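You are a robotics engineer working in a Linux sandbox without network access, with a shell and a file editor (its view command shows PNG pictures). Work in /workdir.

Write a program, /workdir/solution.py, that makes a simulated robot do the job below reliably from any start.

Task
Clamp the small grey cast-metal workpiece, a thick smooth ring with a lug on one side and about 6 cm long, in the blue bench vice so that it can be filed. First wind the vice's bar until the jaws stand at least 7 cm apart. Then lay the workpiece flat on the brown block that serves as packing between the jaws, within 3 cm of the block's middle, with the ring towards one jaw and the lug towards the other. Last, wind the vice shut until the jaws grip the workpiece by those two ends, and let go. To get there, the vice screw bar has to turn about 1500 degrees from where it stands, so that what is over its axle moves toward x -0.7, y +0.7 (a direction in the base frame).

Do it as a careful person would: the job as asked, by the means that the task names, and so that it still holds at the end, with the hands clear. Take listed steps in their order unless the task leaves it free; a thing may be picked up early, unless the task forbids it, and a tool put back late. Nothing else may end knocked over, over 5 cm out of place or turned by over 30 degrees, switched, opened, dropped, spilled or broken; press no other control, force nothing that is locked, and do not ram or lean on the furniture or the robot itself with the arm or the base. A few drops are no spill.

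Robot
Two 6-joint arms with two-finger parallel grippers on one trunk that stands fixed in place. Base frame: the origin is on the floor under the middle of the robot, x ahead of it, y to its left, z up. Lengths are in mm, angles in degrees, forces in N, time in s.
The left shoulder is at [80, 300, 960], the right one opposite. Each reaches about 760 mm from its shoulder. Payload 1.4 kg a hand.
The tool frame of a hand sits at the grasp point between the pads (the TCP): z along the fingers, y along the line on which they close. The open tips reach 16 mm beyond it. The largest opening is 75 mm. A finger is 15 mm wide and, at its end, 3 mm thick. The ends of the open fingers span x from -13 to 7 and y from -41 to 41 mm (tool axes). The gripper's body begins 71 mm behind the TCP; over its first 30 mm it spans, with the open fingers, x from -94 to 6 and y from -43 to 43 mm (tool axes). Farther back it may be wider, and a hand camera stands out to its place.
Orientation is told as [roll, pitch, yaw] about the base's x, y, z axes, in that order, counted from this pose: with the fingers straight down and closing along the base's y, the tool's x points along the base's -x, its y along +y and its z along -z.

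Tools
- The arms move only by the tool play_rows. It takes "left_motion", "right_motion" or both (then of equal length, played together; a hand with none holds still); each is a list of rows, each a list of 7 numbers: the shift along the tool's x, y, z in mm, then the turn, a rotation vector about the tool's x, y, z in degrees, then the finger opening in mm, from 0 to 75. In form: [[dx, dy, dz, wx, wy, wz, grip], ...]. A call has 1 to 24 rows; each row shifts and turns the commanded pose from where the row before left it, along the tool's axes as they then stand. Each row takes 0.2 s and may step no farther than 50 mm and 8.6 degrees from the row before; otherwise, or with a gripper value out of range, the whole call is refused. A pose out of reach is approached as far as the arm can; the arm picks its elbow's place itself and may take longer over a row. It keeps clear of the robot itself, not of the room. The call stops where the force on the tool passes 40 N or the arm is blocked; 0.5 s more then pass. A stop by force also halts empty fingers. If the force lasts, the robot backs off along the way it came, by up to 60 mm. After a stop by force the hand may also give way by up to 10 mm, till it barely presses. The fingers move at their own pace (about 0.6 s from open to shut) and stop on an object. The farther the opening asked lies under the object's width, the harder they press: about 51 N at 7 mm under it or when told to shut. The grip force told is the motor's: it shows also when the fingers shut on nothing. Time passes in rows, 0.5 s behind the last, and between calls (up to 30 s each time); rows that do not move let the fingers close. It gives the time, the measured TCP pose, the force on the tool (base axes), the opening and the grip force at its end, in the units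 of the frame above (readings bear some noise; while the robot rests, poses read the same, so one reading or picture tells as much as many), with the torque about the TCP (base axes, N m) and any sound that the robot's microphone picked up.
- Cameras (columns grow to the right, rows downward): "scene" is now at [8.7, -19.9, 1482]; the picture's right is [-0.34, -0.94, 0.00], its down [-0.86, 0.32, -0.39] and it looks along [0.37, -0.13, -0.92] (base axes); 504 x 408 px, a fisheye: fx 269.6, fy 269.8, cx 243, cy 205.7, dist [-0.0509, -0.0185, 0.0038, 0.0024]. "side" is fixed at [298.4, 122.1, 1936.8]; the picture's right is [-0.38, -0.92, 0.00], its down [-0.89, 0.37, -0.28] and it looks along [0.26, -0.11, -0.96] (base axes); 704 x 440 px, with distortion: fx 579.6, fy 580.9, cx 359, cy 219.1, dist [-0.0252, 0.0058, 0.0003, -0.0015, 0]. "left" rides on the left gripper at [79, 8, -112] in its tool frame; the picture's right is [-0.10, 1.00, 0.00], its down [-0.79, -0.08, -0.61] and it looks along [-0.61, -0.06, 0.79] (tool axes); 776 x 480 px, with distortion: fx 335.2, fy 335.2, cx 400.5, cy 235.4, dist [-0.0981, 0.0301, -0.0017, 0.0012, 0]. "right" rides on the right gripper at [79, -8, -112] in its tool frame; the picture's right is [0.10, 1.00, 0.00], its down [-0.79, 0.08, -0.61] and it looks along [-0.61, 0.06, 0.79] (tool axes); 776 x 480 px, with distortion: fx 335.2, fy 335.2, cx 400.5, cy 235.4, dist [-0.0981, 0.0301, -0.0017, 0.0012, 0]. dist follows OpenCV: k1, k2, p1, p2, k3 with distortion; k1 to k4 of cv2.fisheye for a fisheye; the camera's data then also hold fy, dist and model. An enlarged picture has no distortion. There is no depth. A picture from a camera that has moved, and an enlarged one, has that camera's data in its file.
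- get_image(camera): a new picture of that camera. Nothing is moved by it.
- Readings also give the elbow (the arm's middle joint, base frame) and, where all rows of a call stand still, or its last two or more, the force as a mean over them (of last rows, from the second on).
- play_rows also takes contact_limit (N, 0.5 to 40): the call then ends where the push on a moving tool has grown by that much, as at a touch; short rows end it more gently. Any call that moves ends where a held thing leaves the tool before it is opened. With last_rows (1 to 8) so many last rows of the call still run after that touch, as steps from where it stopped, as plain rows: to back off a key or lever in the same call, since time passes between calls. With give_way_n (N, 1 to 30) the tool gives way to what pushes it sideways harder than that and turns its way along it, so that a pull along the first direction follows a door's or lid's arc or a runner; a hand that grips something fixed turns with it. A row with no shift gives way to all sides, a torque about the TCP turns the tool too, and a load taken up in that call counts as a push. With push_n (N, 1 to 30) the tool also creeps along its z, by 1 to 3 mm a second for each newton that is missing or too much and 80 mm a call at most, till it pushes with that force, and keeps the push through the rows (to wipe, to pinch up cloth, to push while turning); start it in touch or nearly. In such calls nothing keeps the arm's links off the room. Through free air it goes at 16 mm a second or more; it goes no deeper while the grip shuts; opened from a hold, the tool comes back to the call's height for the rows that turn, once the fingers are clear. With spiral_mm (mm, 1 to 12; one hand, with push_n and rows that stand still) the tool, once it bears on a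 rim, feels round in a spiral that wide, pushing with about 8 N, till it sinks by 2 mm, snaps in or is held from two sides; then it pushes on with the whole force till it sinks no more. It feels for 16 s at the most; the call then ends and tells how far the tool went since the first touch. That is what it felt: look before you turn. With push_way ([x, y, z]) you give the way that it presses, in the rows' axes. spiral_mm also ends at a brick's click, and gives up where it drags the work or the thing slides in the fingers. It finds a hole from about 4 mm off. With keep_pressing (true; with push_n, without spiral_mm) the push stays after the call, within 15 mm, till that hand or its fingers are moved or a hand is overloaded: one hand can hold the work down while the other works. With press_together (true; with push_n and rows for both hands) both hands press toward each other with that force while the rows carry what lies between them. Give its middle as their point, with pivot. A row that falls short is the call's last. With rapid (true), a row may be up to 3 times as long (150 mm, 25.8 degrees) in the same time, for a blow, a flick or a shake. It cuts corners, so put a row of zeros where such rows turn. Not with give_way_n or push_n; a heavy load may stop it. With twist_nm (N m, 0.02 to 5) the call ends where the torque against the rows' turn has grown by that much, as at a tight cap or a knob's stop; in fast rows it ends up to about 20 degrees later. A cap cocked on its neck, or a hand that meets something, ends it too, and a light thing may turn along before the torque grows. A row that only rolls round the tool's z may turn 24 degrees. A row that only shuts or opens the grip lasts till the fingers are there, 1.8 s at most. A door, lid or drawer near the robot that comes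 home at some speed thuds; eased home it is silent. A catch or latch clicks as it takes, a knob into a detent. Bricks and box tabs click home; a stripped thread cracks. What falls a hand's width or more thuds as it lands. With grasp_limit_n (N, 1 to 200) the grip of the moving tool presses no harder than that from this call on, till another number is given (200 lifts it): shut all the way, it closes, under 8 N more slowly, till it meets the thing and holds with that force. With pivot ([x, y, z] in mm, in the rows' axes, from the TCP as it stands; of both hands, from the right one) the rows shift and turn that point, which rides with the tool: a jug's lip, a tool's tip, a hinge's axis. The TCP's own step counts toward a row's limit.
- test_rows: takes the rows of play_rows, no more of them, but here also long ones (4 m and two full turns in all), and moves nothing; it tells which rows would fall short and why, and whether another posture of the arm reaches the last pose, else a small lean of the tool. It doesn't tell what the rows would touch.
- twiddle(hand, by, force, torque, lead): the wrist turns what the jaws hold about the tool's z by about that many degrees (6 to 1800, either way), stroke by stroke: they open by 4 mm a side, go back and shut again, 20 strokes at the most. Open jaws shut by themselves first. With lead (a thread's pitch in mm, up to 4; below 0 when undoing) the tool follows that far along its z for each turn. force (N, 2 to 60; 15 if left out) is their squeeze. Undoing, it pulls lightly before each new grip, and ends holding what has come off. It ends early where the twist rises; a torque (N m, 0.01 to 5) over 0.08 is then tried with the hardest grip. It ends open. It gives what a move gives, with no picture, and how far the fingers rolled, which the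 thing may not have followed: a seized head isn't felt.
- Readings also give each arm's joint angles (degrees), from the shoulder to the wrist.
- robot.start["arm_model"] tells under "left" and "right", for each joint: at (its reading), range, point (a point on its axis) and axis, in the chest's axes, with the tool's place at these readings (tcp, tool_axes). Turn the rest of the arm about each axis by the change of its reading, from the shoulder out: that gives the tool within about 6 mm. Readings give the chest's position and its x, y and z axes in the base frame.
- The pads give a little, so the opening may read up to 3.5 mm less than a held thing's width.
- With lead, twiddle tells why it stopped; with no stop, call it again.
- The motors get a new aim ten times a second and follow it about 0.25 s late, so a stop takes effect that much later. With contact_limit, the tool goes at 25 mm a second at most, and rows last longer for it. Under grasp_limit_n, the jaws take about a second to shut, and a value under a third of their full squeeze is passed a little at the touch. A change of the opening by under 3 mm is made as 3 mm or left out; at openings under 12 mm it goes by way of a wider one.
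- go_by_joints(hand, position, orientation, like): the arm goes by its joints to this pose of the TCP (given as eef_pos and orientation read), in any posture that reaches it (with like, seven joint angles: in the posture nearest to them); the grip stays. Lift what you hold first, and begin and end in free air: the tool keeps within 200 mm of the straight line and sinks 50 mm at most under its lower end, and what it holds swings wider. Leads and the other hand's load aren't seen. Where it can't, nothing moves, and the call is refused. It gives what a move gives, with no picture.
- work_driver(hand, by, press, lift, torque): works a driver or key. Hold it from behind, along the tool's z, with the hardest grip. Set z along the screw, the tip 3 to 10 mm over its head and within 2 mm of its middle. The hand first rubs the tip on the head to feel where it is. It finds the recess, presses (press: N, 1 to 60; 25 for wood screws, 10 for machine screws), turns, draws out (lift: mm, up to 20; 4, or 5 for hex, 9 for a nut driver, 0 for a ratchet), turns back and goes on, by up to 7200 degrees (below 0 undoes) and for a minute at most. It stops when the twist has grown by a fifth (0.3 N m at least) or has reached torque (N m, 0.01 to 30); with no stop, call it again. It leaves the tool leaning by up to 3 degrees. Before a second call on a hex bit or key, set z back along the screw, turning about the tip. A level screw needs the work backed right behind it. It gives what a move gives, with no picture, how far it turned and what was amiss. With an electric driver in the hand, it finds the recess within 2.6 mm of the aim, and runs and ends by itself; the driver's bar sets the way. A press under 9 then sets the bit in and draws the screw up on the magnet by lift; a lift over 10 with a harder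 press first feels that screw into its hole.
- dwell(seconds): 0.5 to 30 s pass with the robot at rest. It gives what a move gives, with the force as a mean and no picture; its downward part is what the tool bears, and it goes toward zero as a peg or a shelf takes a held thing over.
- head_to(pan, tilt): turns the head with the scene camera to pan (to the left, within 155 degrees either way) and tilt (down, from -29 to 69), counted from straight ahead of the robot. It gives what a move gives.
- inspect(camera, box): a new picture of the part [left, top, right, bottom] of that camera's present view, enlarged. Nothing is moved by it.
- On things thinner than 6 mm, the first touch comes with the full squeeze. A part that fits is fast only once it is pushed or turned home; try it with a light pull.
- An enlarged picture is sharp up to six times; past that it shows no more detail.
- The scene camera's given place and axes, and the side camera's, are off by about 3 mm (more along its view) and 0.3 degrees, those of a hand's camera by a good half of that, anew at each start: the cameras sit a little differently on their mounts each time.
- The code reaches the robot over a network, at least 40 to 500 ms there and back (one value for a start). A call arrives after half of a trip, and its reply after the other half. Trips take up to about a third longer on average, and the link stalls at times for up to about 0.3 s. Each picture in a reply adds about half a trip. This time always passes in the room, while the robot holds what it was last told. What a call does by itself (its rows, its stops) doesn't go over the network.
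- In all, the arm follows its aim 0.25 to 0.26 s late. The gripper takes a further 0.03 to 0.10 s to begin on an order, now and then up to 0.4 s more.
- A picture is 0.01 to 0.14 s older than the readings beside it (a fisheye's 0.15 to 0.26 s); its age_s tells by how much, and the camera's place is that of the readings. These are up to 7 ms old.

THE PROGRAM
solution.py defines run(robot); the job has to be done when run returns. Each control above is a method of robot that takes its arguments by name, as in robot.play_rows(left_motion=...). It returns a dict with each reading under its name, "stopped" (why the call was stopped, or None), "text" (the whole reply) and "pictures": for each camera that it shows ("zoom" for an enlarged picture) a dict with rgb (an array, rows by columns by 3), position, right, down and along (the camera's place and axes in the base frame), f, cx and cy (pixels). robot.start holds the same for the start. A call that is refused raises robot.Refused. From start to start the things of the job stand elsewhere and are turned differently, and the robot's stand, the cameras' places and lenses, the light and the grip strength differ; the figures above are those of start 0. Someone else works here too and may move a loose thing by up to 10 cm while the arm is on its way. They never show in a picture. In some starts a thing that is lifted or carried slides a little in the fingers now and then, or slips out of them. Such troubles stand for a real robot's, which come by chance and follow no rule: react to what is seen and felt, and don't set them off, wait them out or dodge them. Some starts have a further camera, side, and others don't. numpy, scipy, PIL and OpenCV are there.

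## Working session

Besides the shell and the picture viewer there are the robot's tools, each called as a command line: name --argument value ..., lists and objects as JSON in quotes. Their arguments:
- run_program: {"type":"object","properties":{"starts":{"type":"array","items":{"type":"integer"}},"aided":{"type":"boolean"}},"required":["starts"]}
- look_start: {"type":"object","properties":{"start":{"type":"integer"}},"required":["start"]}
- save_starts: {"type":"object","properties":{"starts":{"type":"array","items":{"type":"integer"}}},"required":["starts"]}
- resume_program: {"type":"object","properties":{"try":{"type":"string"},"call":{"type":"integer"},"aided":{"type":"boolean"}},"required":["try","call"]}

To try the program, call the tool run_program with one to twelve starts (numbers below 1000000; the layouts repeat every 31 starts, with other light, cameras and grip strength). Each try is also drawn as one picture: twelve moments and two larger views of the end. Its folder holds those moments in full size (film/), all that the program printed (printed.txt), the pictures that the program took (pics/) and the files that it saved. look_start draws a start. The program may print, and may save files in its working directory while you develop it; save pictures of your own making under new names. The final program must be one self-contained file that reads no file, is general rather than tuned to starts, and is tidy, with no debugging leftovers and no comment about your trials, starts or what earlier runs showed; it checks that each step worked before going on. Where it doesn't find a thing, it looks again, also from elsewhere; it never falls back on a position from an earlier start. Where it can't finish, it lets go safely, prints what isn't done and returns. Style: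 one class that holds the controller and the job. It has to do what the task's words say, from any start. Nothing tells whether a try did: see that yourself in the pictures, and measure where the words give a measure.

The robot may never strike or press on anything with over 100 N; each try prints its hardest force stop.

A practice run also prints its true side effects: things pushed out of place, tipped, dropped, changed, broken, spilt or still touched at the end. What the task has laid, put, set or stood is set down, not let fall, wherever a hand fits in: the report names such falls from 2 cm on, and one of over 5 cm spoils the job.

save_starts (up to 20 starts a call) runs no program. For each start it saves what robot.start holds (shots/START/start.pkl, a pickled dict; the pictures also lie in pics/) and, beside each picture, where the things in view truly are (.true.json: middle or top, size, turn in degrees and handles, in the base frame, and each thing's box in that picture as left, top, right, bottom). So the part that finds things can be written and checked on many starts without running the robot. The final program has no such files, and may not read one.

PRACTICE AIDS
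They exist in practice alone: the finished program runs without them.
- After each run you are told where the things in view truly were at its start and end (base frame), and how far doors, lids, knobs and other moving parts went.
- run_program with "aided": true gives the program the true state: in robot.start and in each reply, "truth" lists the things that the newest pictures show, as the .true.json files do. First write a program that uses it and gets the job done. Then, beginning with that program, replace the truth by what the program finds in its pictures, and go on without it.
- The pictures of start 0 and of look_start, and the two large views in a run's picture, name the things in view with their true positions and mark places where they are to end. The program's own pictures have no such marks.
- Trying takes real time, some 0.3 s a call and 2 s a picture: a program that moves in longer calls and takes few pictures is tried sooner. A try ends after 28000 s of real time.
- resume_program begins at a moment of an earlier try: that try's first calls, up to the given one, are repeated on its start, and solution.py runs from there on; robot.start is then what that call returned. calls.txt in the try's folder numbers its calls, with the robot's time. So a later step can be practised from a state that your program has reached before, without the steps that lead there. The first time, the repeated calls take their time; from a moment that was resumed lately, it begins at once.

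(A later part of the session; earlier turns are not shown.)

```bash
cd /workdir && sed -n 1,430p dev/job.py
```

```text
# --------------------------------------------------------------------------------------- job

class ViceJob:
    """The controller and the job."""

    def __init__(self, robot):
        self.robot = robot
        self.reading = robot.start
        chest = np.array(robot.start["chest position"])
        self.mount = {hand: chest + (60.0, -300.0 * MIRROR[hand], 0.0) for hand in HANDS}
        self.aim = {hand: self.read_joints(hand) for hand in HANDS}
        self.wish = dict(self.aim)
        self.adrift = set(HANDS)  # the arms whose commanded pose is known only roughly
        self.lag = {hand: np.zeros(6) for hand in HANDS}
        self.held = {hand: None for hand in HANDS}
        self.opening = {hand: OPEN for hand in HANDS}
        self.home = {hand: PARKED.copy() for hand in HANDS}
        # What the readings miss: an offset for each joint and a shift of the arm's mount.
        self.error = {hand: np.zeros(9) for hand in HANDS}
        self.doubt = {hand: variances(0.6, 0.9, 1.8, 3.5, 2, 3, 5, 5, 4.5) for hand in HANDS}
        self.sighted_at = {hand: PARKED for hand in HANDS}
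        self.scene = None
        self.vice = np.eye(4)
        self.scene_to_vice = np.eye(4)
        self.gap = 0.0
        self.bar = 0.0
        self.crank, self.finger, self.depth = None, 0.0, 0.0
        self.piece, self.taken_from, self.tried = None, None, []
        self.laid, self.clamped, self.mendings = False, False, 0
        self.clutter, self.stages = None, []

    # ---------------------------------------------------------------------------- the arms

    def read_joints(self, hand):
        angles = np.array(self.reading[hand + "_joint angles"])[[0, 1, 3, 4, 5, 6]] - (0, 0, 0, 0, 90, 0)
        return angles * (MIRROR[hand], 1, 1, 1, MIRROR[hand], MIRROR[hand])

    def joints(self, hand):
        return self.read_joints(hand) + self.error[hand][:6]

    def target(self, hand):
        """The true joints at which the arm was last told to be."""
        return self.wish[hand] + self.error[hand][:6]

    def mount_pose(self, hand):
        return inverse(self.vice) @ shift(self.mount[hand] + self.error[hand][6:])

    def tool(self, hand, joints=None):
        return self.mount_pose(hand) @ forward(self.joints(hand) if joints is None else joints)

    def solve(self, hand, poses):
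        return backward(inverse(self.mount_pose(hand)) @ poses)

    def softness(self, hand, joints):
        """The degrees that each joint gives for each newton of push along each of the vice's axes."""
        nudged = self.tool(hand, joints[..., None, :] + np.degrees(1e-4) * np.eye(6))[..., :3, 3]
        levers = (nudged - self.tool(hand, joints)[..., None, :3, 3]) / 1e-4 / 1000.0
        return np.degrees(levers / STIFFNESS[:, None])

    def push(self, hand):
        """The force that the tool exerts, as the joints' giving tells it."""
        giving = self.aim[hand] - self.read_joints(hand)
        return np.linalg.lstsq(self.softness(hand, self.joints(hand)), giving, rcond=None)[0]

    def room_in_joints(self, hand, joints):
        return np.minimum(joint_room(joints), joint_room(joints - self.error[hand][:6]) + 2.0)

    def move(self, hand, path, speed=40.0, opening=None, rest=0):
        """Go through these true joint postures at no more than speed mm a row."""
        if opening is not None:
            self.opening[hand] = float(opening)
        wishes = np.atleast_2d(path) - self.error[hand][:6]
        aims = np.clip(backward(displaced(forward(wishes), self.lag[hand])), JOINT_LOW, JOINT_HIGH)
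        aims = self.paced(np.vstack([self.aim[hand], aims]), speed)
        self.wish[hand] = wishes[-1]
        aims = np.vstack([aims] + [aims[-1]] * rest)
        poses = forward(aims)
        steps = six_of(inverse(poses[:-1]) @ poses[1:])
        for first in range(0, len(steps), 24):
            rows = [[*step.tolist(), self.opening[hand]] for step in steps[first:first + 24]]
            self.reading = self.robot.play_rows(**{hand + "_motion": rows})
            self.aim[hand] = aims[first + len(rows)]
            short = re.search(r"row (\d+): ([^;]*); short by", self.reading["text"])
            if self.reading["stopped"] or short:
                self.aim[hand] = self.wish[hand] = self.read_joints(hand)
                self.lag[hand] = np.zeros(6)
                self.adrift.add(hand)
                raise RuntimeError(self.reading["stopped"] or short[2])

    @staticmethod
    def paced(postures, speed):
        """The same path in even steps, each of which fits into one row."""
        fine = np.vstack([postures[:1]] + [np.linspace(start, end, int(np.abs(end - start).max()) + 2)[1:]
                                           for start, end in zip(postures, postures[1:])])
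        poses = forward(fine)
        steps = six_of(inverse(poses[:-1]) @ poses[1:])
        effort = np.max([np.linalg.norm(steps[:, :3], axis=1) / speed, np.linalg.norm(steps[:, 3:], axis=1) / 8.0,
                         np.abs(np.diff(fine, axis=0)).max(1) / 8.0], axis=0)
        spent = np.concatenate([[0.0], np.cumsum(effort + 1e-9)])
        marks = np.linspace(0.0, spent[-1], int(spent[-1]) + 2)
        return np.stack([np.interp(marks, spent, joint) for joint in fine.T], axis=1)

    def slide(self, hand, pose, speed=15.0):
        """Take the tool straight to this pose in the vice frame."""
        self.move(hand, self.solve(hand, straight(self.tool(hand, self.target(hand)), pose)), speed)

    def approach(self, hand, pose, parts=(0.45, 0.75), tolerance=2.0, tries=4):
        """Slide to this pose in stages, leading the soft arm by as much as it last trailed; gives the miss in mm."""
        start, goal = self.tool(hand), self.tool(hand, self.solve(hand, pose))
        for number, part in enumerate([*parts] + [1.0] * tries):
            self.lag[hand] = difference(forward(self.aim[hand]), forward(self.read_joints(hand)))
            self.wish[hand] = self.read_joints(hand)
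            self.slide(hand, displaced(start, part * difference(pose, start)), 9.0)
            miss = np.linalg.norm(difference(goal, self.tool(hand)) * (1, 1, 1, 2, 2, 2))
            if number >= len(parts) and miss < tolerance or number > len(parts) and miss > BLOCKED:
                break
        return miss

    def raised(self, hand, poses, height):
        """These poses swung up by the shoulder alone, which is never out of reach."""
        joints = self.solve(hand, poses)
        angle = np.degrees(height / np.linalg.norm(forward(joints)[..., :3, 3], axis=-1))
        return self.tool(hand, joints - np.multiply.outer(angle, np.eye(6)[1]))

    def set_opening(self, hand, opening):
        self.move(hand, self.target(hand), opening=opening, rest=1)

    def surroundings(self, hand):
        """What a travelling hand keeps away from, in groups; there is room for low things on the bench, tall ones beside it."""
        swept = cylinder(BAR_HALF + 3, -6, 6, count=12)[:, ::-1] + hub_at(self.gap)
        blocks = [solid(points, "wood", "room") for points in (swept, corners((BENCH_EDGE, 900), (-190, 1500), (-900, 25)))]
        return [vice_pieces(self.gap), self.robot_parts(hand)] + [[block] for block in blocks + BEYOND_BENCH]

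    def trunk(self):
        height = self.mount["left"][2]
        blocks = [corners((-120, 166), (-380, 380), (0, height - 100)), corners((-120, 10), (-60, 60), (0, height + 600))]
        return placed([solid(points, "steel", "robot") for points in blocks], inverse(self.vice))

    def robot_parts(self, hand):
        """The trunk, and a box round the other arm."""
        middles, radii = self.body_balls(OTHER[hand], self.joints(OTHER[hand]), self.opening[OTHER[hand]])
        along_arm = self.mount_pose(OTHER[hand]) @ frame(turn_about(2, self.joints(OTHER[hand])[0]))
        middles, radii = apply(inverse(along_arm), middles), radii[:, None] + 15.0
        box = corners(*zip((middles - radii).min(0), (middles + radii).max(0)))
        return self.trunk() + [solid(apply(along_arm, box), "steel", "robot")]

    def body_balls(self, hand, joints, opening):
        """Middles in the vice frame and radii of balls that make up the hand and the forearm."""
        balls = hand_balls(hand, opening)
        if self.held[hand] is not None:
            load = np.c_[apply(self.held[hand], WORKPIECE_BALLS[:, :3]), WORKPIECE_BALLS[:, 3]]
            balls = np.vstack([hand_balls(hand, 2 * RING_RADIUS), load])
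        elbow, wrist, _ = arm_points(joints)
        arm = np.stack([elbow + part * (wrist - elbow) for part in (0.0, 0.25, 0.5, 0.75, 1.0)], axis=-2)
        middles = np.concatenate([apply(forward(joints), balls[:, :3]), arm], axis=-2)
        return apply(self.mount_pose(hand), middles), np.concatenate([balls[:, 3], np.full(5, 42.0)])

    def clearances(self, hand, joints, opening, groups):
        """How far the hand and forearm keep from each group of pieces, and from the loose things."""
        middles, radii = self.body_balls(hand, joints, opening)
        return (np.array([distance_to(pieces, middles) for pieces in groups] + [self.from_clutter(middles)]) - radii).min(-1)

    def clearance(self, hand, joints, opening, pieces):
        return self.clearances(hand, joints, opening, [pieces]).min(0)

    def from_clutter(self, points):
        """The distance of each point from the loose things on the bench."""
        if self.clutter is None:
            return np.full(points.shape[:-1], 1e3)
        corner, step, distances = self.clutter
        cells = np.clip(((points[..., :2] - corner) / step).round().astype(int), 0, len(distances) - 1)
        aside, above = distances[cells[..., 1], cells[..., 0]], points[..., 2] - CLUTTER_HEIGHT
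        return np.where(aside > 0, np.hypot(aside, np.maximum(above, 0.0)), above)

    def stops_near(self, hand, end):
        """Raised, drawn back and folded postures over which the arm may come to or leave this one."""
        pose = self.tool(hand, end)
        poses = [shift(up * UP) @ pose @ shift((0.0, 0.0, -back)) for up in (0, 50, 110) for back in (0, 40, 90)]
        stops = [stop for stop in self.solve(hand, np.array(poses[1:])) if abs(stop[0] - end[0]) < 25.0]
        stops += [end - (0, up, 0, 0, 0, 0) for up in (8, 20, 35)] + [np.append(end[0], PARKED[1:])]
        return [stop for stop in stops if joint_room(stop) > 0]

    def route(self, hand, goal):
        """The shortest clear way through the joints to this posture."""
        groups, opening = self.surroundings(hand), self.opening[hand]
        ends = np.array([self.target(hand), goal])
        stops = [*ends, *self.stops_near(hand, ends[0]), *self.stops_near(hand, ends[1])]
        room_at_ends = self.clearances(hand, ends, opening, groups)

        def crowding(start, end):
            leg = np.linspace(start, end, 6 + int(np.abs(end - start).max() / 2.5))
            from_ends = np.linalg.norm(forward(leg)[:, None, :3, 3] - forward(ends)[:, :3, 3], axis=2)
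            needed = np.minimum((room_at_ends[:, None] - 3.0 + 0.2 * from_ends).min(-1), TRAVEL_ROOM)
            return max((needed - self.clearances(hand, leg, opening, groups)).max(), 0.0)

        queue, done = [(0.0, True, [0])], set()
        while True:
            cost, checked, way = heapq.heappop(queue)
            if way[-1] in done:
                continue
            if not checked:
                penalty = 100.0 * crowding(stops[way[-2]], stops[way[-1]])
                heapq.heappush(queue, (cost + penalty, True, way))
            elif way[-1] == 1:
                if cost > 2000.0:
                    raise RuntimeError(f"the {hand} arm has no clear way")
                return np.array([stops[stop] for stop in way[1:]])
            else:
                done.add(way[-1])
                for stop in set(range(len(stops))) - done:
                    length = np.abs(stops[stop] - stops[way[-1]]).max() + 3.0
                    heapq.heappush(queue, (cost + length, False, way + [stop]))

    def go_to(self, hand, goal, speed=45.0):
        way = self.route(hand, goal)
        self.lag[hand] = np.zeros(6)
        self.move(hand, way, speed)

    def travel(self, hand, goal, speed=45.0):
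        """Go to this posture by a clear way, once the other arm has swung aside."""
        postures = goal - np.outer((0.0, 15.0, 30.0), np.eye(6)[1])
        self.swing_clear(OTHER[hand], self.body_balls(hand, postures, AJAR)[0].reshape(-1, 3), 130.0)
        self.go_to(hand, goal, speed)

    def park(self, hand):
        self.go_to(hand, self.home[hand])
        if hand in self.adrift:
            self.anchor(hand)

    def anchor(self, hand):
        """Rows are only steps, so command the present aim outright to make it exact again."""
        pose = shift(self.mount[hand]) @ forward(self.aim[hand])
        angles = Rotation.from_matrix(pose[:3, :3] @ turn_about(1, 180.0)).as_euler("xyz", degrees=True)
        self.reading = self.robot.go_by_joints(hand=hand, position=pose[:3, 3].tolist(), orientation=angles.tolist(),
                                               like=list(self.reading[hand + "_joint angles"]))
        self.adrift.discard(hand)

    def fold_arms(self):
        """From the start: shut the fingers, draw back, then go up and out of the scene camera's way."""
        for hand in HANDS:
            start, self.home[hand][0] = self.tool(hand), self.joints(hand)[0]
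            outward = (start[:3, 3] - self.mount[hand]) * (1.0, 1.0, 0.0)
            back = -unit(outward) * np.clip(np.linalg.norm(outward) - 230.0, 0.0, 70.0)
            poses = np.array([shift(back + 10.0 * UP) @ start, shift(back + 110.0 * UP) @ start])
            self.set_opening(hand, 0.0)
            self.move(hand, np.vstack([self.solve(hand, poses), self.home[hand]]))
            self.anchor(hand)

    # ------------------------------------------------------------------------------- looking

    def turn_head(self, pan, tilt):
        self.reading = self.robot.head_to(pan=float(pan), tilt=float(np.clip(tilt, 0.0, 68.0)))
        self.scene = view_of(self.robot.get_image(camera="scene")["pictures"]["scene"])

    def enlarge(self, pixel, half):
        """An enlarged view about this pixel of the scene camera, with the arms marked as hiding what is behind them."""
        size = np.array(self.scene["hidden"].shape[::-1])
        pixel = np.clip(pixel, half, size - half - 1)
        box = [int(value) for value in (*(pixel - half), *(pixel + half))]
        view = view_of(self.robot.inspect(camera="scene", box=box)["pictures"]["zoom"])
        back = inverse(camera_pose(view)) @ self.vice
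        for hand in HANDS:
            middles, radii = self.body_balls(hand, self.joints(hand), self.opening[hand])
            hulls = [apply(self.tool(hand), hull) for hull in hand_hulls(self.opening[hand])]
            hulls += [middle + radius * np.vstack([circle(1.0, 8), np.eye(3), -np.eye(3)])
                      for middle, radius in zip(middles, radii) if radius > 0]
            hide(view, [apply(back, hull) for hull in hulls], 0.008)
        return view

    def look_at(self, point, half):
        """An enlarged view of what lies within half mm of this point, and the camera's pose in the vice frame."""
        local = apply(inverse(self.scene_to_vice @ camera_pose(self.scene)), [point])[0]
        pixels = np.clip(self.scene["f"] * half / np.linalg.norm(local), len(self.scene["hidden"][0]) / 12, 150)
        view = self.enlarge(project(self.scene, local), pixels)
        return view, self.scene_to_vice @ camera_pose(view)

    def adopt_vice(self, view, camera, gap):
        self.scene_to_vice, self.gap = camera @ inverse(camera_pose(view)), gap
        seen = inverse(self.scene_to_vice)
        self.vice = flat_pose(*apply(seen, [(0, 0, 70)])[0] - (0, 0, 70), heading(seen[:3, 0]))

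    def find_vice(self):
        for pan, tilt in ((8, 45), (35, 40), (-25, 40), (8, 25), (70, 45), (-60, 45)):
            self.turn_head(pan, tilt)
            for pixel in vice_candidates(self.scene):
                view = self.enlarge(pixel, 0.22 * self.scene["f"])
                camera, gap, found = search_vice(view)
                if found > 0.62:
                    self.adopt_vice(view, camera, gap)
                    sight = apply(self.vice, [(60.0, 110.0, 40.0)])[0] - self.scene["position"]
                    self.turn_head(heading(sight), np.degrees(np.arcsin(-unit(sight)[2])))
                    self.clear_the_view()
                    view, camera = self.look_at((0.0, 0.0, 65.0), 150.0)
                    fits = [fit_vice(view, camera, gap + wider, None, True) for wider in (-5.0, 0.0, 5.0)]
                    camera, gap, found = max(fits, key=lambda fit: fit[2])
                    if found > 0.62:
                        self.adopt_vice(view, camera, gap)
                        self.bar = find_bar(view, camera, gap)[0]
                        return
        raise RuntimeError("the vice was not found")

    def swing_clear(self, hand, points, margin):
        """Swing this parked arm outward till it keeps the margin from the hull of these points."""
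        homes = self.home[hand] + np.outer(np.arange(0, 81, 10), (-MIRROR[hand], 0, 0, 0, 0, 0))
        homes = homes[np.abs(homes[:, 0]) <= max(80, abs(homes[0, 0]))]
        free = np.minimum(self.clearance(hand, homes, AJAR, [solid(points, "wood", "room")]), margin)
        if free.argmax() > 0:
            self.home[hand] = homes[free.argmax()]
            self.park(hand)

    def clear_the_view(self):
        """Have the parked arms hide neither the vice nor the bench beside it."""
        eye = apply(inverse(self.vice), [self.scene["position"]])
        cone = np.vstack([eye, corners((0, 350), (-100, 400), (0,)), corners((-170,), (-90, 90), (-30, 130))])
        for hand in HANDS:
            self.swing_clear(hand, cone, 10.0)

    def measure_vice(self):
        """Look at the jaws' opening and the bar's angle again."""
        view, camera = self.look_at((-15.0, 0.0, 65.0), 150.0)
        fits = [fit_vice(view, camera, gap, None, False) for gap in np.arange(35.0, 84.0, 3.0)]
        camera, gap, found = max(fits, key=lambda fit: fit[2])
        if found < 0.5:
            raise RuntimeError("the vice's opening could not be measured")
        self.gap, self.bar = gap, find_bar(view, camera, gap)[0]

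    def hand_view(self, hand):
        """A picture of the hand's camera with the fingers marked, and the camera's pose in the tool frame."""
        view = view_of(self.robot.get_image(camera=hand)["pictures"][hand])
        rotation = Rotation.from_euler("xyz", self.reading[hand + "_orientation"], degrees=True).as_matrix()
        on_tool = inverse(frame(rotation @ turn_about(1, 180.0), self.reading[hand + "_eef_pos"])) @ camera_pose(view)
        hide(view, [apply(inverse(on_tool), hull) for hull in hand_hulls(self.reading[hand + "_finger_gap"])], 0.03)
        return view, on_tool

    def camera_model(self, hand, on_tool):
        """The hand camera's pose in the vice frame, and how it moves with each of the arm's errors."""
        def pose(error):
            mount = inverse(self.vice) @ shift(self.mount[hand] + error[6:])
            return mount @ forward(self.read_joints(hand) + error[:6]) @ on_tool
        camera = pose(self.error[hand])
        slope = [six_of(inverse(camera) @ pose(self.error[hand] + 0.01 * axis)) / 0.01 for axis in np.eye(9)]
        return camera, np.array(slope).T

    def correct_errors(self, hand, slope, miss, information, looseness):
        """Kalman step on the arm's errors, given a measured miss, the information on it and the landmark's own doubt."""
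        information = np.linalg.solve(np.eye(6) + information @ looseness, information)
        self.doubt[hand] = np.linalg.inv(np.linalg.inv(self.doubt[hand]) + slope.T @ information @ slope)
        self.error[hand] = self.error[hand] + self.doubt[hand] @ slope.T @ information @ miss

    def sight_vice(self, hand):
        """Take a picture with the hand's camera and learn from the vice in it where the hand truly is."""
        view, on_tool = self.hand_view(hand)
        moved = min(np.linalg.norm(self.read_joints(hand) - self.sighted_at[hand]) / 60.0, 1.0)
        self.doubt[hand] = self.doubt[hand] + moved * variances(0.15, 0.3, 0.5, 1.2, 0.8, 0.6, 1.5, 1.5, 1.5)
        self.sighted_at[hand] = self.read_joints(hand)
        camera, slope = self.camera_model(hand, on_tool)
        masked = dict(view, hidden=view["hidden"].copy())
        if self.held[hand] is not None:
            hide(masked, [apply(inverse(on_tool) @ self.held[hand], WORKPIECE_POINTS)], 0.03)
        seen, information, found = fit_hand_camera(masked, camera, slope @ self.doubt[hand] @ slope.T, self.fixtures())
        if found > 0.55:
            self.correct_errors(hand, slope, six_of(inverse(camera) @ seen), information,
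                                variances(0.5, 0.5, 0.5, 0.1, 0.1, 0.1))
        return view, on_tool

    def fixtures(self):
        return vice_pieces(self.gap, self.bar) + BENCH

    def sight_workpiece(self, hand, least=0.6):
        """Where the workpiece lies as this hand sees it; it serves as a landmark for the arm's errors, too.

        On the block the jaw hides it from the hand, and the vice is landmark enough.
        """
        view, on_tool = self.sight_vice(hand)
        if self.on_block():
            return self.piece
        camera, slope = self.camera_model(hand, on_tool)
        slope = -lever_matrix(inverse(self.piece) @ camera) @ slope
        looseness = variances(2.5, 2.5, 1.0, 0.3, 0.3, 1.5)
        spread = slope @ self.doubt[hand] @ slope.T + looseness
        reach = min(3.0 * np.sqrt(spread[:3, :3].trace() / 3) + 4.0, 36.0)
        seen = track_workpiece(view, camera, self.piece, reach, spread, self.fixtures())
        if seen.ring < least:
            raise RuntimeError("the workpiece is not where it was seen")
        self.correct_errors(hand, slope, six_of(inverse(self.piece) @ seen.pose), seen.information, looseness)
        pose = self.tool(hand) @ on_tool @ inverse(camera) @ seen.pose
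        middle = apply(pose, [UP * RING_HEIGHT / 2])[0]
        return flat_pose(*middle - UP * RING_HEIGHT / 2, heading(pose[:3, 0]))

    def peek(self, place):
        """A hand camera's view of this place with the camera's pose in the vice frame, or None if no hand gets there."""
        azimuths, tilts = np.meshgrid(AZIMUTHS, TILTS)
        poses = pinch_pose(place, azimuths, tilts, 0.0)
        poses = shift(2.0 * drawn_back(poses)) @ poses
        costs = np.array([self.pose_costs(hand, poses, 0.0) + tilts / 5.0 for hand in HANDS])
        if np.isinf(costs.min()):
            return None
        side, *cell = np.unravel_index(costs.argmin(), costs.shape)
        hand = HANDS[side]
        self.travel(hand, self.solve(hand, poses[tuple(cell)]))
        view, on_tool = self.sight_vice(hand)
        camera = self.tool(hand) @ on_tool
        self.park(hand)
        return view, camera

    def find_workpiece(self):
        """Look for the workpiece where it last was, then all over the bench and on the block, then with the hands."""
        places = [np.array([x, y, 0.0]) for x in (90.0, 280.0) for y in (-130.0, 180.0, 370.0, 560.0)]
        places.append(np.array([-self.gap / 2, 0.0, BLOCK_TOP]))
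        last = np.array([60.0, 120.0, 0.0]) if self.piece is None else self.piece[:3, 3]
        places.sort(key=lambda place: np.linalg.norm(place - last))
        for close, place in itertools.product((False, True), places):
            look = self.peek(place) if close else self.look_at(place + 10.0 * UP, 125.0)
            seen = self.spot_workpiece(*look, place) if look else None
            if seen and seen.ring > 0.65 and seen.lug > 0.33:
                self.piece = seen.pose
                return
        raise RuntimeError("the workpiece was not found")

    def spot_workpiece(self, view, camera, place):
        candidates = ring_candidates(view, camera, place, 55.0 if place[2] else 150.0, place[2], 3)
        return best_of([search_workpiece(view, camera, ring, self.fixtures()) for ring in candidates], shift(place))

    def survey_bench(self):
        """Map the other loose things, which differ from the wood in tint, and choose free places to set the workpiece on."""
        middle, half, step = np.array([130.0, 200.0]), 380.0, 2.0
        view, camera = self.look_at((*middle, 0.0), 300.0)
        back = inverse(camera)
```

```bash
cd /workdir && sed -n 430,860p dev/job.py
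```

```text
        back = inverse(camera)
        hide(view, [apply(back, piece["points"]) for piece in vice_pieces(self.gap, self.bar)], 0.008)
        open_to_view = top_view(view, camera, middle, half, step, 8.0)[2]
        hide(view, [apply(back @ self.piece, WORKPIECE_POINTS)], 0.005)
        layers, points, visible = top_view(view, camera, middle, half, step, 8.0)
        on_bench = distance_to(BENCH, points - 40.0 * UP) < -6.0
        tint = cv2.GaussianBlur(layers[..., 0], (0, 0), 1.0)
        tint -= np.median(tint[visible & on_bench])
        taken = ((tint > 0.028) | (tint < -0.055)) & visible & on_bench
        taken = cv2.morphologyEx(taken.astype(np.uint8), cv2.MORPH_OPEN, np.ones((3, 3), np.uint8))
        self.clutter = (middle - half, step, step * cv2.distanceTransform(1 - taken, cv2.DIST_L2, 5))
        free = (open_to_view & on_bench & (taken == 0)).astype(np.uint8)
        room = np.minimum(step * cv2.distanceTransform(free, cv2.DIST_L2, 5), distance_to(vice_pieces(self.gap), points))
        reach = np.min([np.linalg.norm(points - self.mount_pose(hand)[:3, 3], axis=-1) for hand in HANDS], axis=0)
        badness = np.maximum(reach, 560.0) + 0.3 * np.linalg.norm(points, axis=-1) + np.maximum(62.0 - room, 0.0)
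        badness[room < 28.0] = np.inf
        self.stages = []
        while len(self.stages) < 16 and np.isfinite(badness.min()):
            self.stages.append(points.reshape(-1, 3)[badness.argmin()] * (1.0, 1.0, 0.0))
            badness[np.linalg.norm(points - self.stages[-1], axis=-1) < 24.0] = np.inf

    # ------------------------------------------------------------------------------- winding

    def crank_poses(self, rotation, angles, gaps, back=0.0):
        """Tool poses with the shut fingertips through the bar's plane, at these angles about the screw."""
        angles, gaps = np.broadcast_arrays(np.atleast_1d(angles), gaps)
        spot = hub_at(0.0) + np.outer(gaps + back - self.depth, (-1.0, 0.0, 0.0)) + CRANK_RADIUS * spoke(angles)
        return frame(rotation, spot - rotation @ CRANK_POINT)

    def plan_crank(self):
        """The hand, and its fixed turn in the vice frame, that goes round the screw with the most room."""
        angles, gaps = corners(np.arange(0, 360, 30), (48.0, 80.0)).T
        trunk, best = self.trunk(), (0.0, None, None)
        for hand, azimuth, tilt, roll in itertools.product(HANDS, range(-30, 31, 10), range(60, 101, 10), range(-90, 91, 15)):
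            rotation = hand_turn(azimuth, tilt, roll)
            poses = self.crank_poses(rotation, angles, gaps)
            joints = self.solve(hand, np.vstack([poses, self.crank_poses(rotation, angles, gaps, CRANK_STANDOFF)]))
            score = min(joint_room(joints).min() / 12.0, joint_room(joints - (0, 0, 15, 0, 0, 0)).min() / 5.0,
                        (90.0 - np.abs(joints[:, 4]).max()) / 25.0, 1.2)
            if score > best[0]:
                middles, radii = self.body_balls(hand, joints[:len(poses)], 0.0)
                shank = np.linalg.norm(middles[0] - apply(poses[0], [CRANK_POINT]), axis=1) > 42.0
                before_bar = hub_at(0.0)[0] - gaps[:, None] - middles[..., 0] - radii
                room = min((distance_to(vice_pieces(0.0)[len(FIXED_HALF):], middles + np.outer(gaps, (1, 0, 0))[:, None])
                            - radii).min(), (distance_to(BENCH, middles) - radii).min(), before_bar[:, shank].min(),
                           self.clearance(hand, joints, 0.0, trunk).min())
                score = min(score, room / 10.0) + (rotation[0] @ FINGER_AXIS - 1.0)
                if score > best[0]:
                    best = (score, hand, rotation)
        if best[1] is None:
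            raise RuntimeError("neither hand can go round the vice's screw")
        return best[1:]

    def reach_for_bar(self):
        """Put the shut fingertips through the bar's plane, midway between its two arms."""
        hand, rotation = self.crank
        in_view = np.degrees(np.arctan2(*rotation[1:, 0]))
        self.finger = in_view + wrap(self.bar + 90.0 - in_view, 180.0)
        self.bar = self.finger + 90.0
        self.set_opening(hand, 0.0)
        for angle in sorted((in_view - 50.0, in_view + 50.0), key=lambda angle: -abs(angle - self.finger)):
            self.travel(hand, self.solve(hand, self.crank_poses(rotation, angle, self.gap, CRANK_STANDOFF)[0]))
            self.sight_vice(hand)
        stand = self.crank_poses(rotation, self.finger, self.gap, CRANK_STANDOFF)[0]
        self.approach(hand, stand, (), 3.0)
        self.slide(hand, self.crank_poses(rotation, self.finger, self.gap)[0])

    def bar_and_gap(self, finger):
        """Where the bar and the jaw stand once the fingertips have come round to this angle."""
        bar = np.clip(self.bar, finger + CRANK_LEAD, finger + 180.0 - CRANK_LEAD)
        return bar, self.gap + (bar - self.bar) / DEGREES_PER_MM

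    def push_bar(self, by, twist):
        """Take the fingertips round the screw, leaning on the bar with this twist (N m); gives the twist felt."""
        hand, rotation = self.crank
        angles = self.finger + np.linspace(0.0, by, int(abs(by) / 5) + 2)[1:]
        joints = self.solve(hand, self.crank_poses(rotation, angles, self.bar_and_gap(angles)[1]))
        force = 1000.0 / CRANK_RADIUS * (twist * spoke(angles + 90.0) + 0.6 * abs(twist) * (spoke(angles) + (1, 0, 0)))
        self.lag[hand] = np.zeros(6)
        self.move(hand, joints + np.einsum("njk,nk->nj", self.softness(hand, joints), force), 22.0)
        spot = apply(self.tool(hand), [CRANK_POINT])[0] - hub_at(self.gap)
        self.finger = angles[-1] + wrap(np.degrees(np.arctan2(spot[1], spot[2])) - angles[-1])
        self.bar, self.gap = self.bar_and_gap(self.finger)
        return np.cross(self.push(hand), spot)[0] / 1000.0

    def wind(self, by):
        """Turn the bar by this much or till it won't go on, and measure the vice again; tells whether it was blocked."""
        hand, rotation = self.crank
        self.reach_for_bar()
        sense, goal, twist, blocked = np.sign(by), self.bar + by, 0.0, False
        for stroke in range(int(abs(by) / 25) + 10):
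            gently = stroke in (1, 2) or (sense < 0 and self.gap < GRIPPED + 4.0)
            step = min(32.0 if gently else 100.0, sense * (goal - self.bar)) if stroke else 90.0 - CRANK_LEAD
            if blocked or step < 6.0:
                break
            before = self.finger
            felt = sense * self.push_bar(sense * step, sense * twist)
            short = step - sense * (self.finger - before)
            hard = twist == MOST_TWIST or np.linalg.norm(self.reading[hand + "_ft_force"]) > 25.0
            blocked = short > 55.0 or (hard and short > 0.7 * step)
            if short < 20.0 and self.depth > -6.0 and self.push(hand)[0] > RUBBING + 600.0 * twist / CRANK_RADIUS:
                self.depth -= 1.5
            twist = np.clip(twist + 0.5 * (felt - twist), 0.0, MOST_TWIST)
        self.push_bar(0.0, 0.0)
        self.push_bar(0.5 * (self.bar - 90.0 - self.finger), 0.0)
        self.slide(hand, self.crank_poses(rotation, self.finger, self.gap, CRANK_STANDOFF)[0])
        self.park(hand)
        expected = self.gap
        self.measure_vice()
        if blocked and abs(self.gap - GRIPPED) > 3.0:
            self.depth = max(self.depth - 3.0, -9.0)
        elif sense * (expected - self.gap) > 2.5:
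            self.depth = min(self.depth + 3.0, 9.0)
        return blocked

    def open_vice(self):
        """Wind the jaws well apart and leave the bar level, out of the hands' way."""
        by = (WIDE - self.gap) * DEGREES_PER_MM
        self.wind(by - wrap(self.bar + by - 90.0, 180.0))

    def shut_vice(self):
        """Wind the jaws onto the workpiece; it is clamped once a fresh push no longer turns the bar."""
        gap, bar = self.gap, self.bar
        blocked = self.wind((GRIPPED - 6.0 - gap) * DEGREES_PER_MM)
        still = abs(self.gap - gap) < 1.0 and abs(wrap(self.bar - bar, 180.0)) < 15.0
        self.clamped = blocked and still and abs(self.gap - GRIPPED) < 3.0
        self.laid, self.mendings = self.gap > GRIPPED - 3.0, 0

    # ------------------------------------------------------------- planning the workpiece's moves

    def pose_costs(self, hand, poses, opening):
        """For each tool pose, how tight it is for the joints, the reach and the things about; endless if it won't do."""
        joints = self.solve(hand, poses)
        costs, possible = np.full(joints.shape[:-1], np.inf), self.room_in_joints(hand, joints) > 0.1
        joints = joints[possible]
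        slack = (UPPER_ARM + FOREARM) * (1.0 - np.cos(np.radians(joints[:, 2] - ELBOW_STRAIGHT) / 2))
        room = joint_room(joints + (0, 0, 1, 0, 0, 0) * np.maximum(90.0 - joints[:, 2:3], 0.0))
        clear = self.clearance(hand, joints, opening, self.fixtures() + BEYOND_BENCH + self.robot_parts(hand))
        tightness = 8.0 * np.exp(-slack / 7.0) + 8.0 * np.exp(-room / 5.0) + 20.0 * np.exp(-np.maximum(clear, 0) / 3.0)
        costs[possible] = np.where(clear > 2.5, tightness, np.inf)
        return costs

    def station_table(self, place, offset=0.0, lifts=LIFTS[:-1]):
        """For each hand, azimuth and tilt: the cost of pinching the ring at this place, and the fingertips' lift.

        A grip costs the more the oftener it has been used there, so that no vain move is made over and over.
        """
        azimuths, tilts = np.meshgrid(AZIMUTHS + offset, TILTS, indexing="ij")
        costs = np.full((len(lifts), len(HANDS), *tilts.shape), np.inf)
        parts = np.array([0.2, 0.5, 1.0])[:, None]
        for (level, lift), (side, hand) in itertools.product(enumerate(lifts), enumerate(HANDS)):
            poses = pinch_pose(place, azimuths, tilts, lift)
            used = sum(np.abs(wrap(azimuths - old.azimuth)) < 15.0 for old in self.tried
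                       if old.hand == hand and np.linalg.norm(old.place - place) < 35.0)
            cost = self.pose_costs(hand, poses, AJAR) + LIFT_COSTS[level] + np.abs(tilts - 30.0) / 25.0 + 3.0 * used**2
            cells = np.isfinite(cost)
            poses = poses[cells]
            way_in = shift(parts[..., None] * drawn_back(poses)) @ poses
            way_in = np.concatenate([way_in, self.raised(hand, way_in[-1], parts * CARRY)])
            cost[cells] += 0.4 * self.pose_costs(hand, way_in, AJAR).max(0)
            cost[cells] += 0.4 * self.pose_costs(hand, self.raised(hand, poses, parts * CARRY), 36.0).max(0)
            costs[level, side] = cost
        return costs.min(0), np.array(lifts)[costs.argmin(0)]

    def lying_costs(self, place):
        """For each yaw, how tightly the workpiece would lie at this place."""
        points = apply(frame(turn_about(2, AZIMUTHS), place + 7.0 * UP), WORKPIECE_POINTS)
        walls = [piece for piece in vice_pieces(self.gap) if piece["part"] != "block"]
        room = np.minimum(distance_to(walls, points), self.from_clutter(points)).min(1)
        brink = 0.0 if place[2] else 0.2 * (70.0 + distance_to(BENCH, place - 70.0 * UP))
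        return np.where(room > 4.5, brink + 10.0 * np.exp(-np.maximum(room, 0) / 4.0), np.inf)

    def plan_move(self):
        """The first pick and put of the cheapest series that leaves the workpiece along the screw on the block.

        Also gives that series' cost, and the cost onward from each free place on the bench at the present yaw.
        """
        offset = (LUG_END + EAR_END) / 2
        goals = [(np.array([-self.gap / 2 - sense * offset, y, BLOCK_TOP]), (1 - sense) * len(AZIMUTHS) // 4)
                 for y in (0.0, 14.0, -14.0) for sense in (1, -1)]
        places = [place for place, _ in goals] + self.stages
        picks = [self.station_table(place) for place in places]
        puts = [self.station_table(place, lifts=LIFTS) for place, _ in goals] + picks[len(goals):]
        yaw = heading(self.piece[:3, 0])
        here = self.station_table(self.piece[:3, 3], yaw)
        # Axes: place, hand, the workpiece's yaw, the hand's azimuth from that yaw, tilt.
        steps = np.arange(len(AZIMUTHS))
        kept = steps - np.round(turned_by_pinch(AZIMUTHS) / AZIMUTHS[1]).astype(int)
        taking, leaving = (np.array([table[0] for table in tables])[:, :, (steps[:, None] + skews) % len(steps)]
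                           for tables, skews in ((picks, steps), (puts, kept)))
        skew = np.abs(wrap(AZIMUTHS, 180.0))[:, None]
        pinching = 10.0 + np.where(skew < 51.0, np.maximum(skew - 25.0, 0.0) ** 2 / 90.0, np.inf)
        tipping = np.abs(TILTS[:, None] - TILTS)
        tipping = np.where(tipping < 14.0, 0.25 * tipping, np.inf)
        lying = np.array([self.lying_costs(place) for place in places])
        onward = np.full(lying.shape, np.inf)
        for number, (place, goal) in enumerate(goals):
            onward[number, goal] = 0.1 * abs(place[1]) + 1.5 * (goal > 0)
        for _ in range(5):
            putting = leaving + (lying + onward)[:, None, :, None, None]
            carrying = pinching + (putting.min((0, 2))[..., None, :] + tipping).min(-1)
            onward = np.minimum(onward, (taking + carrying[:, None]).min((1, 3, 4)))
        totals = here[0] + carrying
        side, turned, lean = first = np.unravel_index(totals.argmin(), totals.shape)
        choices = putting[:, side, :, turned] + tipping[lean]
        number, laid, put_lean = np.unravel_index(choices.argmin(), choices.shape)
        second = (side, (laid + kept[turned]) % len(steps), put_lean)
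        pick = Station(HANDS[side], self.piece[:3, 3], yaw + AZIMUTHS[turned], TILTS[lean], here[1][first])
        put = Station(HANDS[side], places[number], AZIMUTHS[second[1]], TILTS[put_lean], puts[number][1][second])
        alike = np.minimum(lying + onward, HOPELESS)[len(goals):, np.abs(wrap(AZIMUTHS - yaw)) < 20.0]
        return pick, put, AZIMUTHS[laid], totals.min(), alike.mean(1)

    def hooks(self, hand):
        """This hand's best poses with the fingertips in the ring's hole, each with its cost, azimuth and edge's slope."""
        place = self.piece[:3, 3]
        outward = heading(place - self.mount_pose(hand)[:3, 3])
        aside, tilts, rolls, shorts = corners(range(-40, 41, 4), range(30, 73, 2), range(-75, 76, 15), HOOK_SHORTS).T
        poses, rises = hook_pose(place, outward + aside, tilts, rolls, shorts)
        costs = 0.3 * self.pose_costs(hand, poses, 0.0) - 4.0 * np.sqrt(np.clip(rises, 0.0, 45.0))
        costs += 0.1 * self.pose_costs(hand, before_drag(poses), 0.0) + np.abs(aside) / 20.0 + 1.5 * shorts
        sides = [np.where(side, costs, np.inf) for side in (rolls > 0, rolls <= 0)]
        return [(poses[k], costs[k], outward + aside[k], rises[k])
                for side in sides for k in np.argsort(side)[:20] if np.isfinite(side[k])]

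    def free_way(self, hand, pose, stage):
        """Shifts that draw the hooked ring straight towards this place, as far as it and the hand pass freely."""
        way = np.linspace(0.0, 1.0, 12)[:, None] * (stage - self.piece[:3, 3]) * (1, 1, 0)
        balls = apply(self.piece, WORKPIECE_BALLS[:, :3]) + way[:, None]
        room = np.minimum(distance_to(vice_pieces(self.gap), balls), self.from_clutter(balls)) - WORKPIECE_BALLS[:, 3]
        passing = self.clearance(hand, self.solve(hand, shift(way) @ pose), 0.0, [])
        free = (room > np.minimum(room[0], 5.0) - 1.0).all(1) & (passing > min(passing[0], 11.0) - 1.0)
        return way[np.cumprod(free & np.isfinite(self.pose_costs(hand, shift(way) @ pose, 0.0))) > 0]

    def plan_drag(self, stage_costs):
        """Hand, hooking pose and way for drawing the ring to a place from which it is easily pinched."""
        place = self.piece[:3, 3]
        stages = [(stage, onward) for stage, onward in zip(self.stages, stage_costs) if onward < HOPELESS]
        for hand in sorted(HANDS, key=lambda hand: np.linalg.norm(place - self.mount_pose(hand)[:3, 3])):
            drags = []
            for (pose, cost, azimuth, rise), (stage, onward) in itertools.product(self.hooks(hand), stages):
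                way = self.free_way(hand, pose, stage)
                askew = wrap(heading(place - stage) - azimuth) / (20.0 + rise)
                if np.linalg.norm(way[-1]) > 20.0:
                    left_over = np.linalg.norm(stage - place - way[-1])
                    drags.append((cost + onward + 0.5 * left_over + 5.0 * askew**2, pose, way))
            if drags:
                return hand, *min(drags, key=lambda drag: drag[0])[1:]
        raise RuntimeError("the workpiece or its place on the block is out of reach")

    def plan_nudge(self):
        """Hand, pose and way for pushing the lug into line with the screw, where the ring can't be pinched."""
        yaw = heading(self.piece[:3, 0])
        by = np.clip(wrap(yaw, 180.0), -35.0, 35.0)
        across = direction(yaw - by / 2 - 90.0 * np.sign(by))
        start = apply(self.piece, [(LUG_END - BOSS_RADIUS, 0.0, 0.0)])[0] - (BOSS_RADIUS + 14.0) * across
        way = np.linspace(0.0, 8.0 + abs(by) / NUDGE_RATE, 8)[:, None] * across
        azimuths, tilts, lifts = corners(wrap(yaw, 180.0) - by / 2 + np.arange(-20, 21, 10), TILTS, NUDGE_LIFTS).T
        poses = pinch_pose(start, azimuths, tilts, lifts)
        passed = np.array([poses, shift(way[-1]) @ poses, shift(CARRY * UP) @ poses, before_drag(poses)])
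        costs = np.array([self.pose_costs(hand, passed, 0.0).max(0) for hand in HANDS])
        costs += lifts + tilts / 10.0 + np.abs(azimuths - azimuths.mean()) / 5.0
        if np.isinf(costs.min()):
            raise RuntimeError("the workpiece lies out of reach on the block")
        side, choice = np.unravel_index(costs.argmin(), costs.shape)
        return HANDS[side], poses[choice], way

    # ------------------------------------------------------------------------ moving the workpiece

    def drag(self, hand, pose, way, force):
        """Set the shut fingertips down in or beside the workpiece, lean on them with this force and draw them along."""
        self.set_opening(hand, 0.0)
        self.travel(hand, self.solve(hand, before_drag(pose)))
        place = self.piece[:3, 3]
        for look in range(4):
            seen = self.sight_workpiece(hand, 0.4 if look else 0.6)[:3, 3]
            pose, place = shift(seen - place) @ pose, seen
            over = self.raised(hand, pose, 24.0)
            if look == 3 or np.linalg.norm(difference(over, self.tool(hand))[:2]) < 3.0:
                break
            self.approach(hand, over, () if look else (0.45, 0.75), 3.0, 2)
        joints = self.solve(hand, shift(way) @ pose)
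        press = self.softness(hand, joints) @ UP * -force
        self.move(hand, joints[0], 5.0)
        self.lag[hand][2] -= np.clip(difference(self.tool(hand), pose)[2], 0.0, 15.0)
        self.move(hand, joints[0] + press[0], 5.0, rest=2)
        self.move(hand, joints + press, 7.0)
        self.move(hand, joints[-1], 9.0)
        self.lag[hand] = np.zeros(6)
        self.slide(hand, self.raised(hand, self.tool(hand), CARRY), 9.0)
        self.piece = shift(way[-1]) @ self.piece

    def pick_up(self, station):
        hand = station.hand
        pose = pinch_pose(*station[1:])
        self.opening[hand] = AJAR
        self.travel(hand, self.solve(hand, shift(drawn_back(pose)) @ pose))
        seen = self.sight_workpiece(hand)
        if np.linalg.norm(seen[:3, 3] - self.piece[:3, 3]) > 12.0:
            raise RuntimeError("the workpiece has been moved")
        pose = pinch_pose(seen[:3, 3], *station[2:])
        if self.approach(hand, pose) > BLOCKED:
            raise RuntimeError("the fingers did not get round the ring")
        seen = seen @ frame(turn_about(2, turned_by_pinch(station.azimuth - heading(seen[:3, 0]))))
        held = inverse(self.tool(hand)) @ seen
        self.set_opening(hand, 0.0)
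        if not 28.0 < self.reading[hand + "_finger_gap"] < 42.0:
            self.set_opening(hand, AJAR)
            raise RuntimeError("the fingers did not shut on the ring")
        self.held[hand] = shift((0.0, -held[1, 3], 0.0)) @ held
        self.taken_from = (station, heading(seen[:3, 0]))
        self.lag[hand] = np.zeros(6)
        self.slide(hand, self.raised(hand, pose, CARRY), 9.0)

    def setting_pose(self, station, yaw):
        """The tool's pose that sets the workpiece, as it sits in the fingers, on the station's place at this yaw."""
        pose, held = pinch_pose(*station[1:]), self.held[station.hand]
        pose = frame(turn_about(2, yaw - heading((pose @ held)[:3, 0]))) @ pose
        ring = apply(pose @ held, [UP * RING_HEIGHT / 2])[0]
        lowest = min(apply(pose @ held, WORKPIECE_POINTS)[:, 2].min() - 0.6,
                     apply(pose, [TIP_CORNER])[0, 2] - station.lift + 1.0)
        return shift(station.place - (*ring[:2], lowest)) @ pose

    def put_down(self, station, yaw):
        hand, pose = station.hand, self.setting_pose(station, yaw)
        self.travel(hand, self.solve(hand, self.raised(hand, pose, CARRY)), 25.0)
        self.sight_vice(hand)
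        if self.reading[hand + "_finger_gap"] < 20.0:
            raise RuntimeError("the workpiece has slipped out of the fingers")
        self.approach(hand, self.raised(hand, pose, 0.85 * CARRY), (), 3.0, 3)
        if self.approach(hand, pose, (0.35, 0.65), tries=1) > 16.0 and station is not self.taken_from[0]:
            self.slide(hand, self.raised(hand, pose, CARRY))
            raise RuntimeError("the workpiece did not go down onto its place")
        laid = self.tool(hand) @ self.held[hand]
        self.held[hand] = None
        self.set_opening(hand, AJAR)
        self.piece = flat_pose(*apply(laid, [UP * RING_HEIGHT / 2])[0, :2], station.place[2], heading(laid[:3, 0]))
        self.slide(hand, shift(drawn_back(pose)) @ pose, 9.0)

    def on_block(self):
        return self.piece[2, 3] > BLOCK_TOP / 2

    def is_laid(self):
        """Whether the workpiece lies near the block's middle, and so straight that the jaws won't twist it out.

        The fixed jaw straightens the flat end as it meets it, but not the round lug. Each mending makes the test milder.
        """
        middle = apply(self.piece, [((LUG_END + EAR_END) / 2, 0.0, 0.0)])[0]
        off = middle - (BLOCK_FROM_JAW - self.gap, 0.0, BLOCK_TOP)
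        allowed = (4.5 if self.piece[0, 0] > 0 else 7.0) + 1.2 * self.mendings
        return np.linalg.norm(off) < 27.0 and abs(off[2]) < 6.0 and abs(wrap(heading(self.piece[:3, 0]), 180.0)) < allowed

    def move_workpiece(self):
        """Bring the workpiece one move nearer to lying on the block."""
        self.find_workpiece()
        self.laid = self.is_laid()
        if not self.laid:
            self.mendings = self.mendings + 1 if self.on_block() else 0
            self.survey_bench()
            pick, put, yaw, cost, stage_costs = self.plan_move()
            if np.isfinite(cost):
                self.tried += [pick, put]
                self.pick_up(pick)
                self.put_down(put, yaw)
            elif self.on_block():
                self.drag(*self.plan_nudge(), 0.0)
            else:
                self.drag(*self.plan_drag(stage_costs), HOOK_PRESS)

    # ----------------------------------------------------------------------------- the whole job

    def withdraw(self):
        """Set down what a hand still holds, and bring both arms back to rest."""
        for hand in HANDS:
            if self.held[hand] is not None and self.reading[hand + "_finger_gap"] > 20.0:
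                self.put_down(*self.taken_from)
            self.held[hand] = None
            if np.abs(self.target(hand) - self.home[hand]).max() > 10.0:
                if self.clearance(hand, self.joints(hand), self.opening[hand], self.fixtures()) < 12.0:
                    self.slide(hand, shift(drawn_back(self.tool(hand))) @ self.tool(hand), 9.0)
                self.park(hand)

    def next_step(self):
        """What has to be done next, as words and as a method."""
        if self.crank is None:
            return "finding the vice", self.get_ready
        if self.laid:
            return "winding the vice shut", self.shut_vice
        if self.gap < WIDE - 3.0:
            return "winding the vice open", self.open_vice
        return "laying the workpiece on the block", self.move_workpiece

    def get_ready(self):
        self.find_vice()
        hand, rotation = self.plan_crank()
        postures = self.solve(hand, self.crank_poses(rotation, AZIMUTHS, WIDE, CRANK_STANDOFF))
        self.swing_clear(OTHER[hand], self.body_balls(hand, postures, 0.0)[0].reshape(-1, 3), 150.0)
        self.crank = hand, rotation

    def attempt(self, words, step):
        try:
            step()
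        except Exception as trouble:  # whatever it was, the hands must still let go and draw back
            print(f"Trouble while {words}: {trouble}")
            return False
        return True

    def run(self):
        self.attempt("folding the arms", self.fold_arms)
        failures = 0
        for _ in range(MOST_STEPS):
            failures = 0 if self.attempt(*self.next_step()) else failures + 1
            at_rest = any(self.attempt("drawing the hands back", self.withdraw) for _ in range(4))
            if self.clamped or not at_rest or failures == MOST_FAILURES:
                break
            if self.crank and failures:
                self.attempt("looking at the vice", self.measure_vice)
        if not self.clamped:
            print(f"Not done: {self.next_step()[0]}, and what comes after it.")
        else:
            print("The workpiece is clamped in the vice." if at_rest else "Not done: taking the hands away.")


def run(robot):
    ViceJob(robot).run()
```

```bash
cd /workdir && cp dev/job.py dev/job_before_tidy.py && cp dev/core.py dev/core_before_tidy.py && awk 'length > 120 {print FILENAME": "FNR": "length}' dev/core.py dev/job.py; cat dev/ed.py; python3 - <<'E'
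import re,ast
src=open('dev/core.py').read()+open('dev/job.py').read()
tree=ast.parse(src)
names=set()
for n in ast.walk(tree):
    if isinstance(n,ast.FunctionDef): names.add(n.name)
for n in tree.body:
    if isinstance(n,ast.Assign):
        for t in n.targets:
            for m in ast.walk(t):
                if isinstance(m,ast.Name): names.add(m.id)
for nm in sorted(names):
    c=len(re.findall(r'\b'+nm+r'\b',src))
    if c<2: print('unused',nm)
for a in set(re.findall(r'self\.(\w+)',src)):
    if len(re.findall(r'self\.'+a+r'\b',src))<2 and a not in names: print('attr once',a)
E
python3 -m pyflakes --version 2>/dev/null
```

```text
dev/core.py: 590: 124
dev/job.py: 131: 128
dev/job.py: 133: 124
dev/job.py: 138: 122
dev/job.py: 163: 125
dev/job.py: 347: 121
dev/job.py: 393: 121
dev/job.py: 427: 125
dev/job.py: 442: 121
dev/job.py: 463: 126
dev/job.py: 473: 121
dev/job.py: 516: 121
dev/job.py: 561: 121
dev/job.py: 643: 122
dev/job.py: 774: 121
dev/job.py: 779: 122
class Ed:
    def __init__(s,p): s.p='/workdir/dev/'+p; s.t=open(s.p).read()
    def rep(s,a,b):
        assert s.t.count(a)==1,(s.t.count(a),a); s.t=s.t.replace(a,b); return s
    def between(s,a,b,new):
        i=s.t.index(a); k=s.t.index(b,i) if b else len(s.t); s.t=s.t[:i]+new+s.t[k:]; return s
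    def save(s): open(s.p,'w').write(s.t)
unused __init__
```

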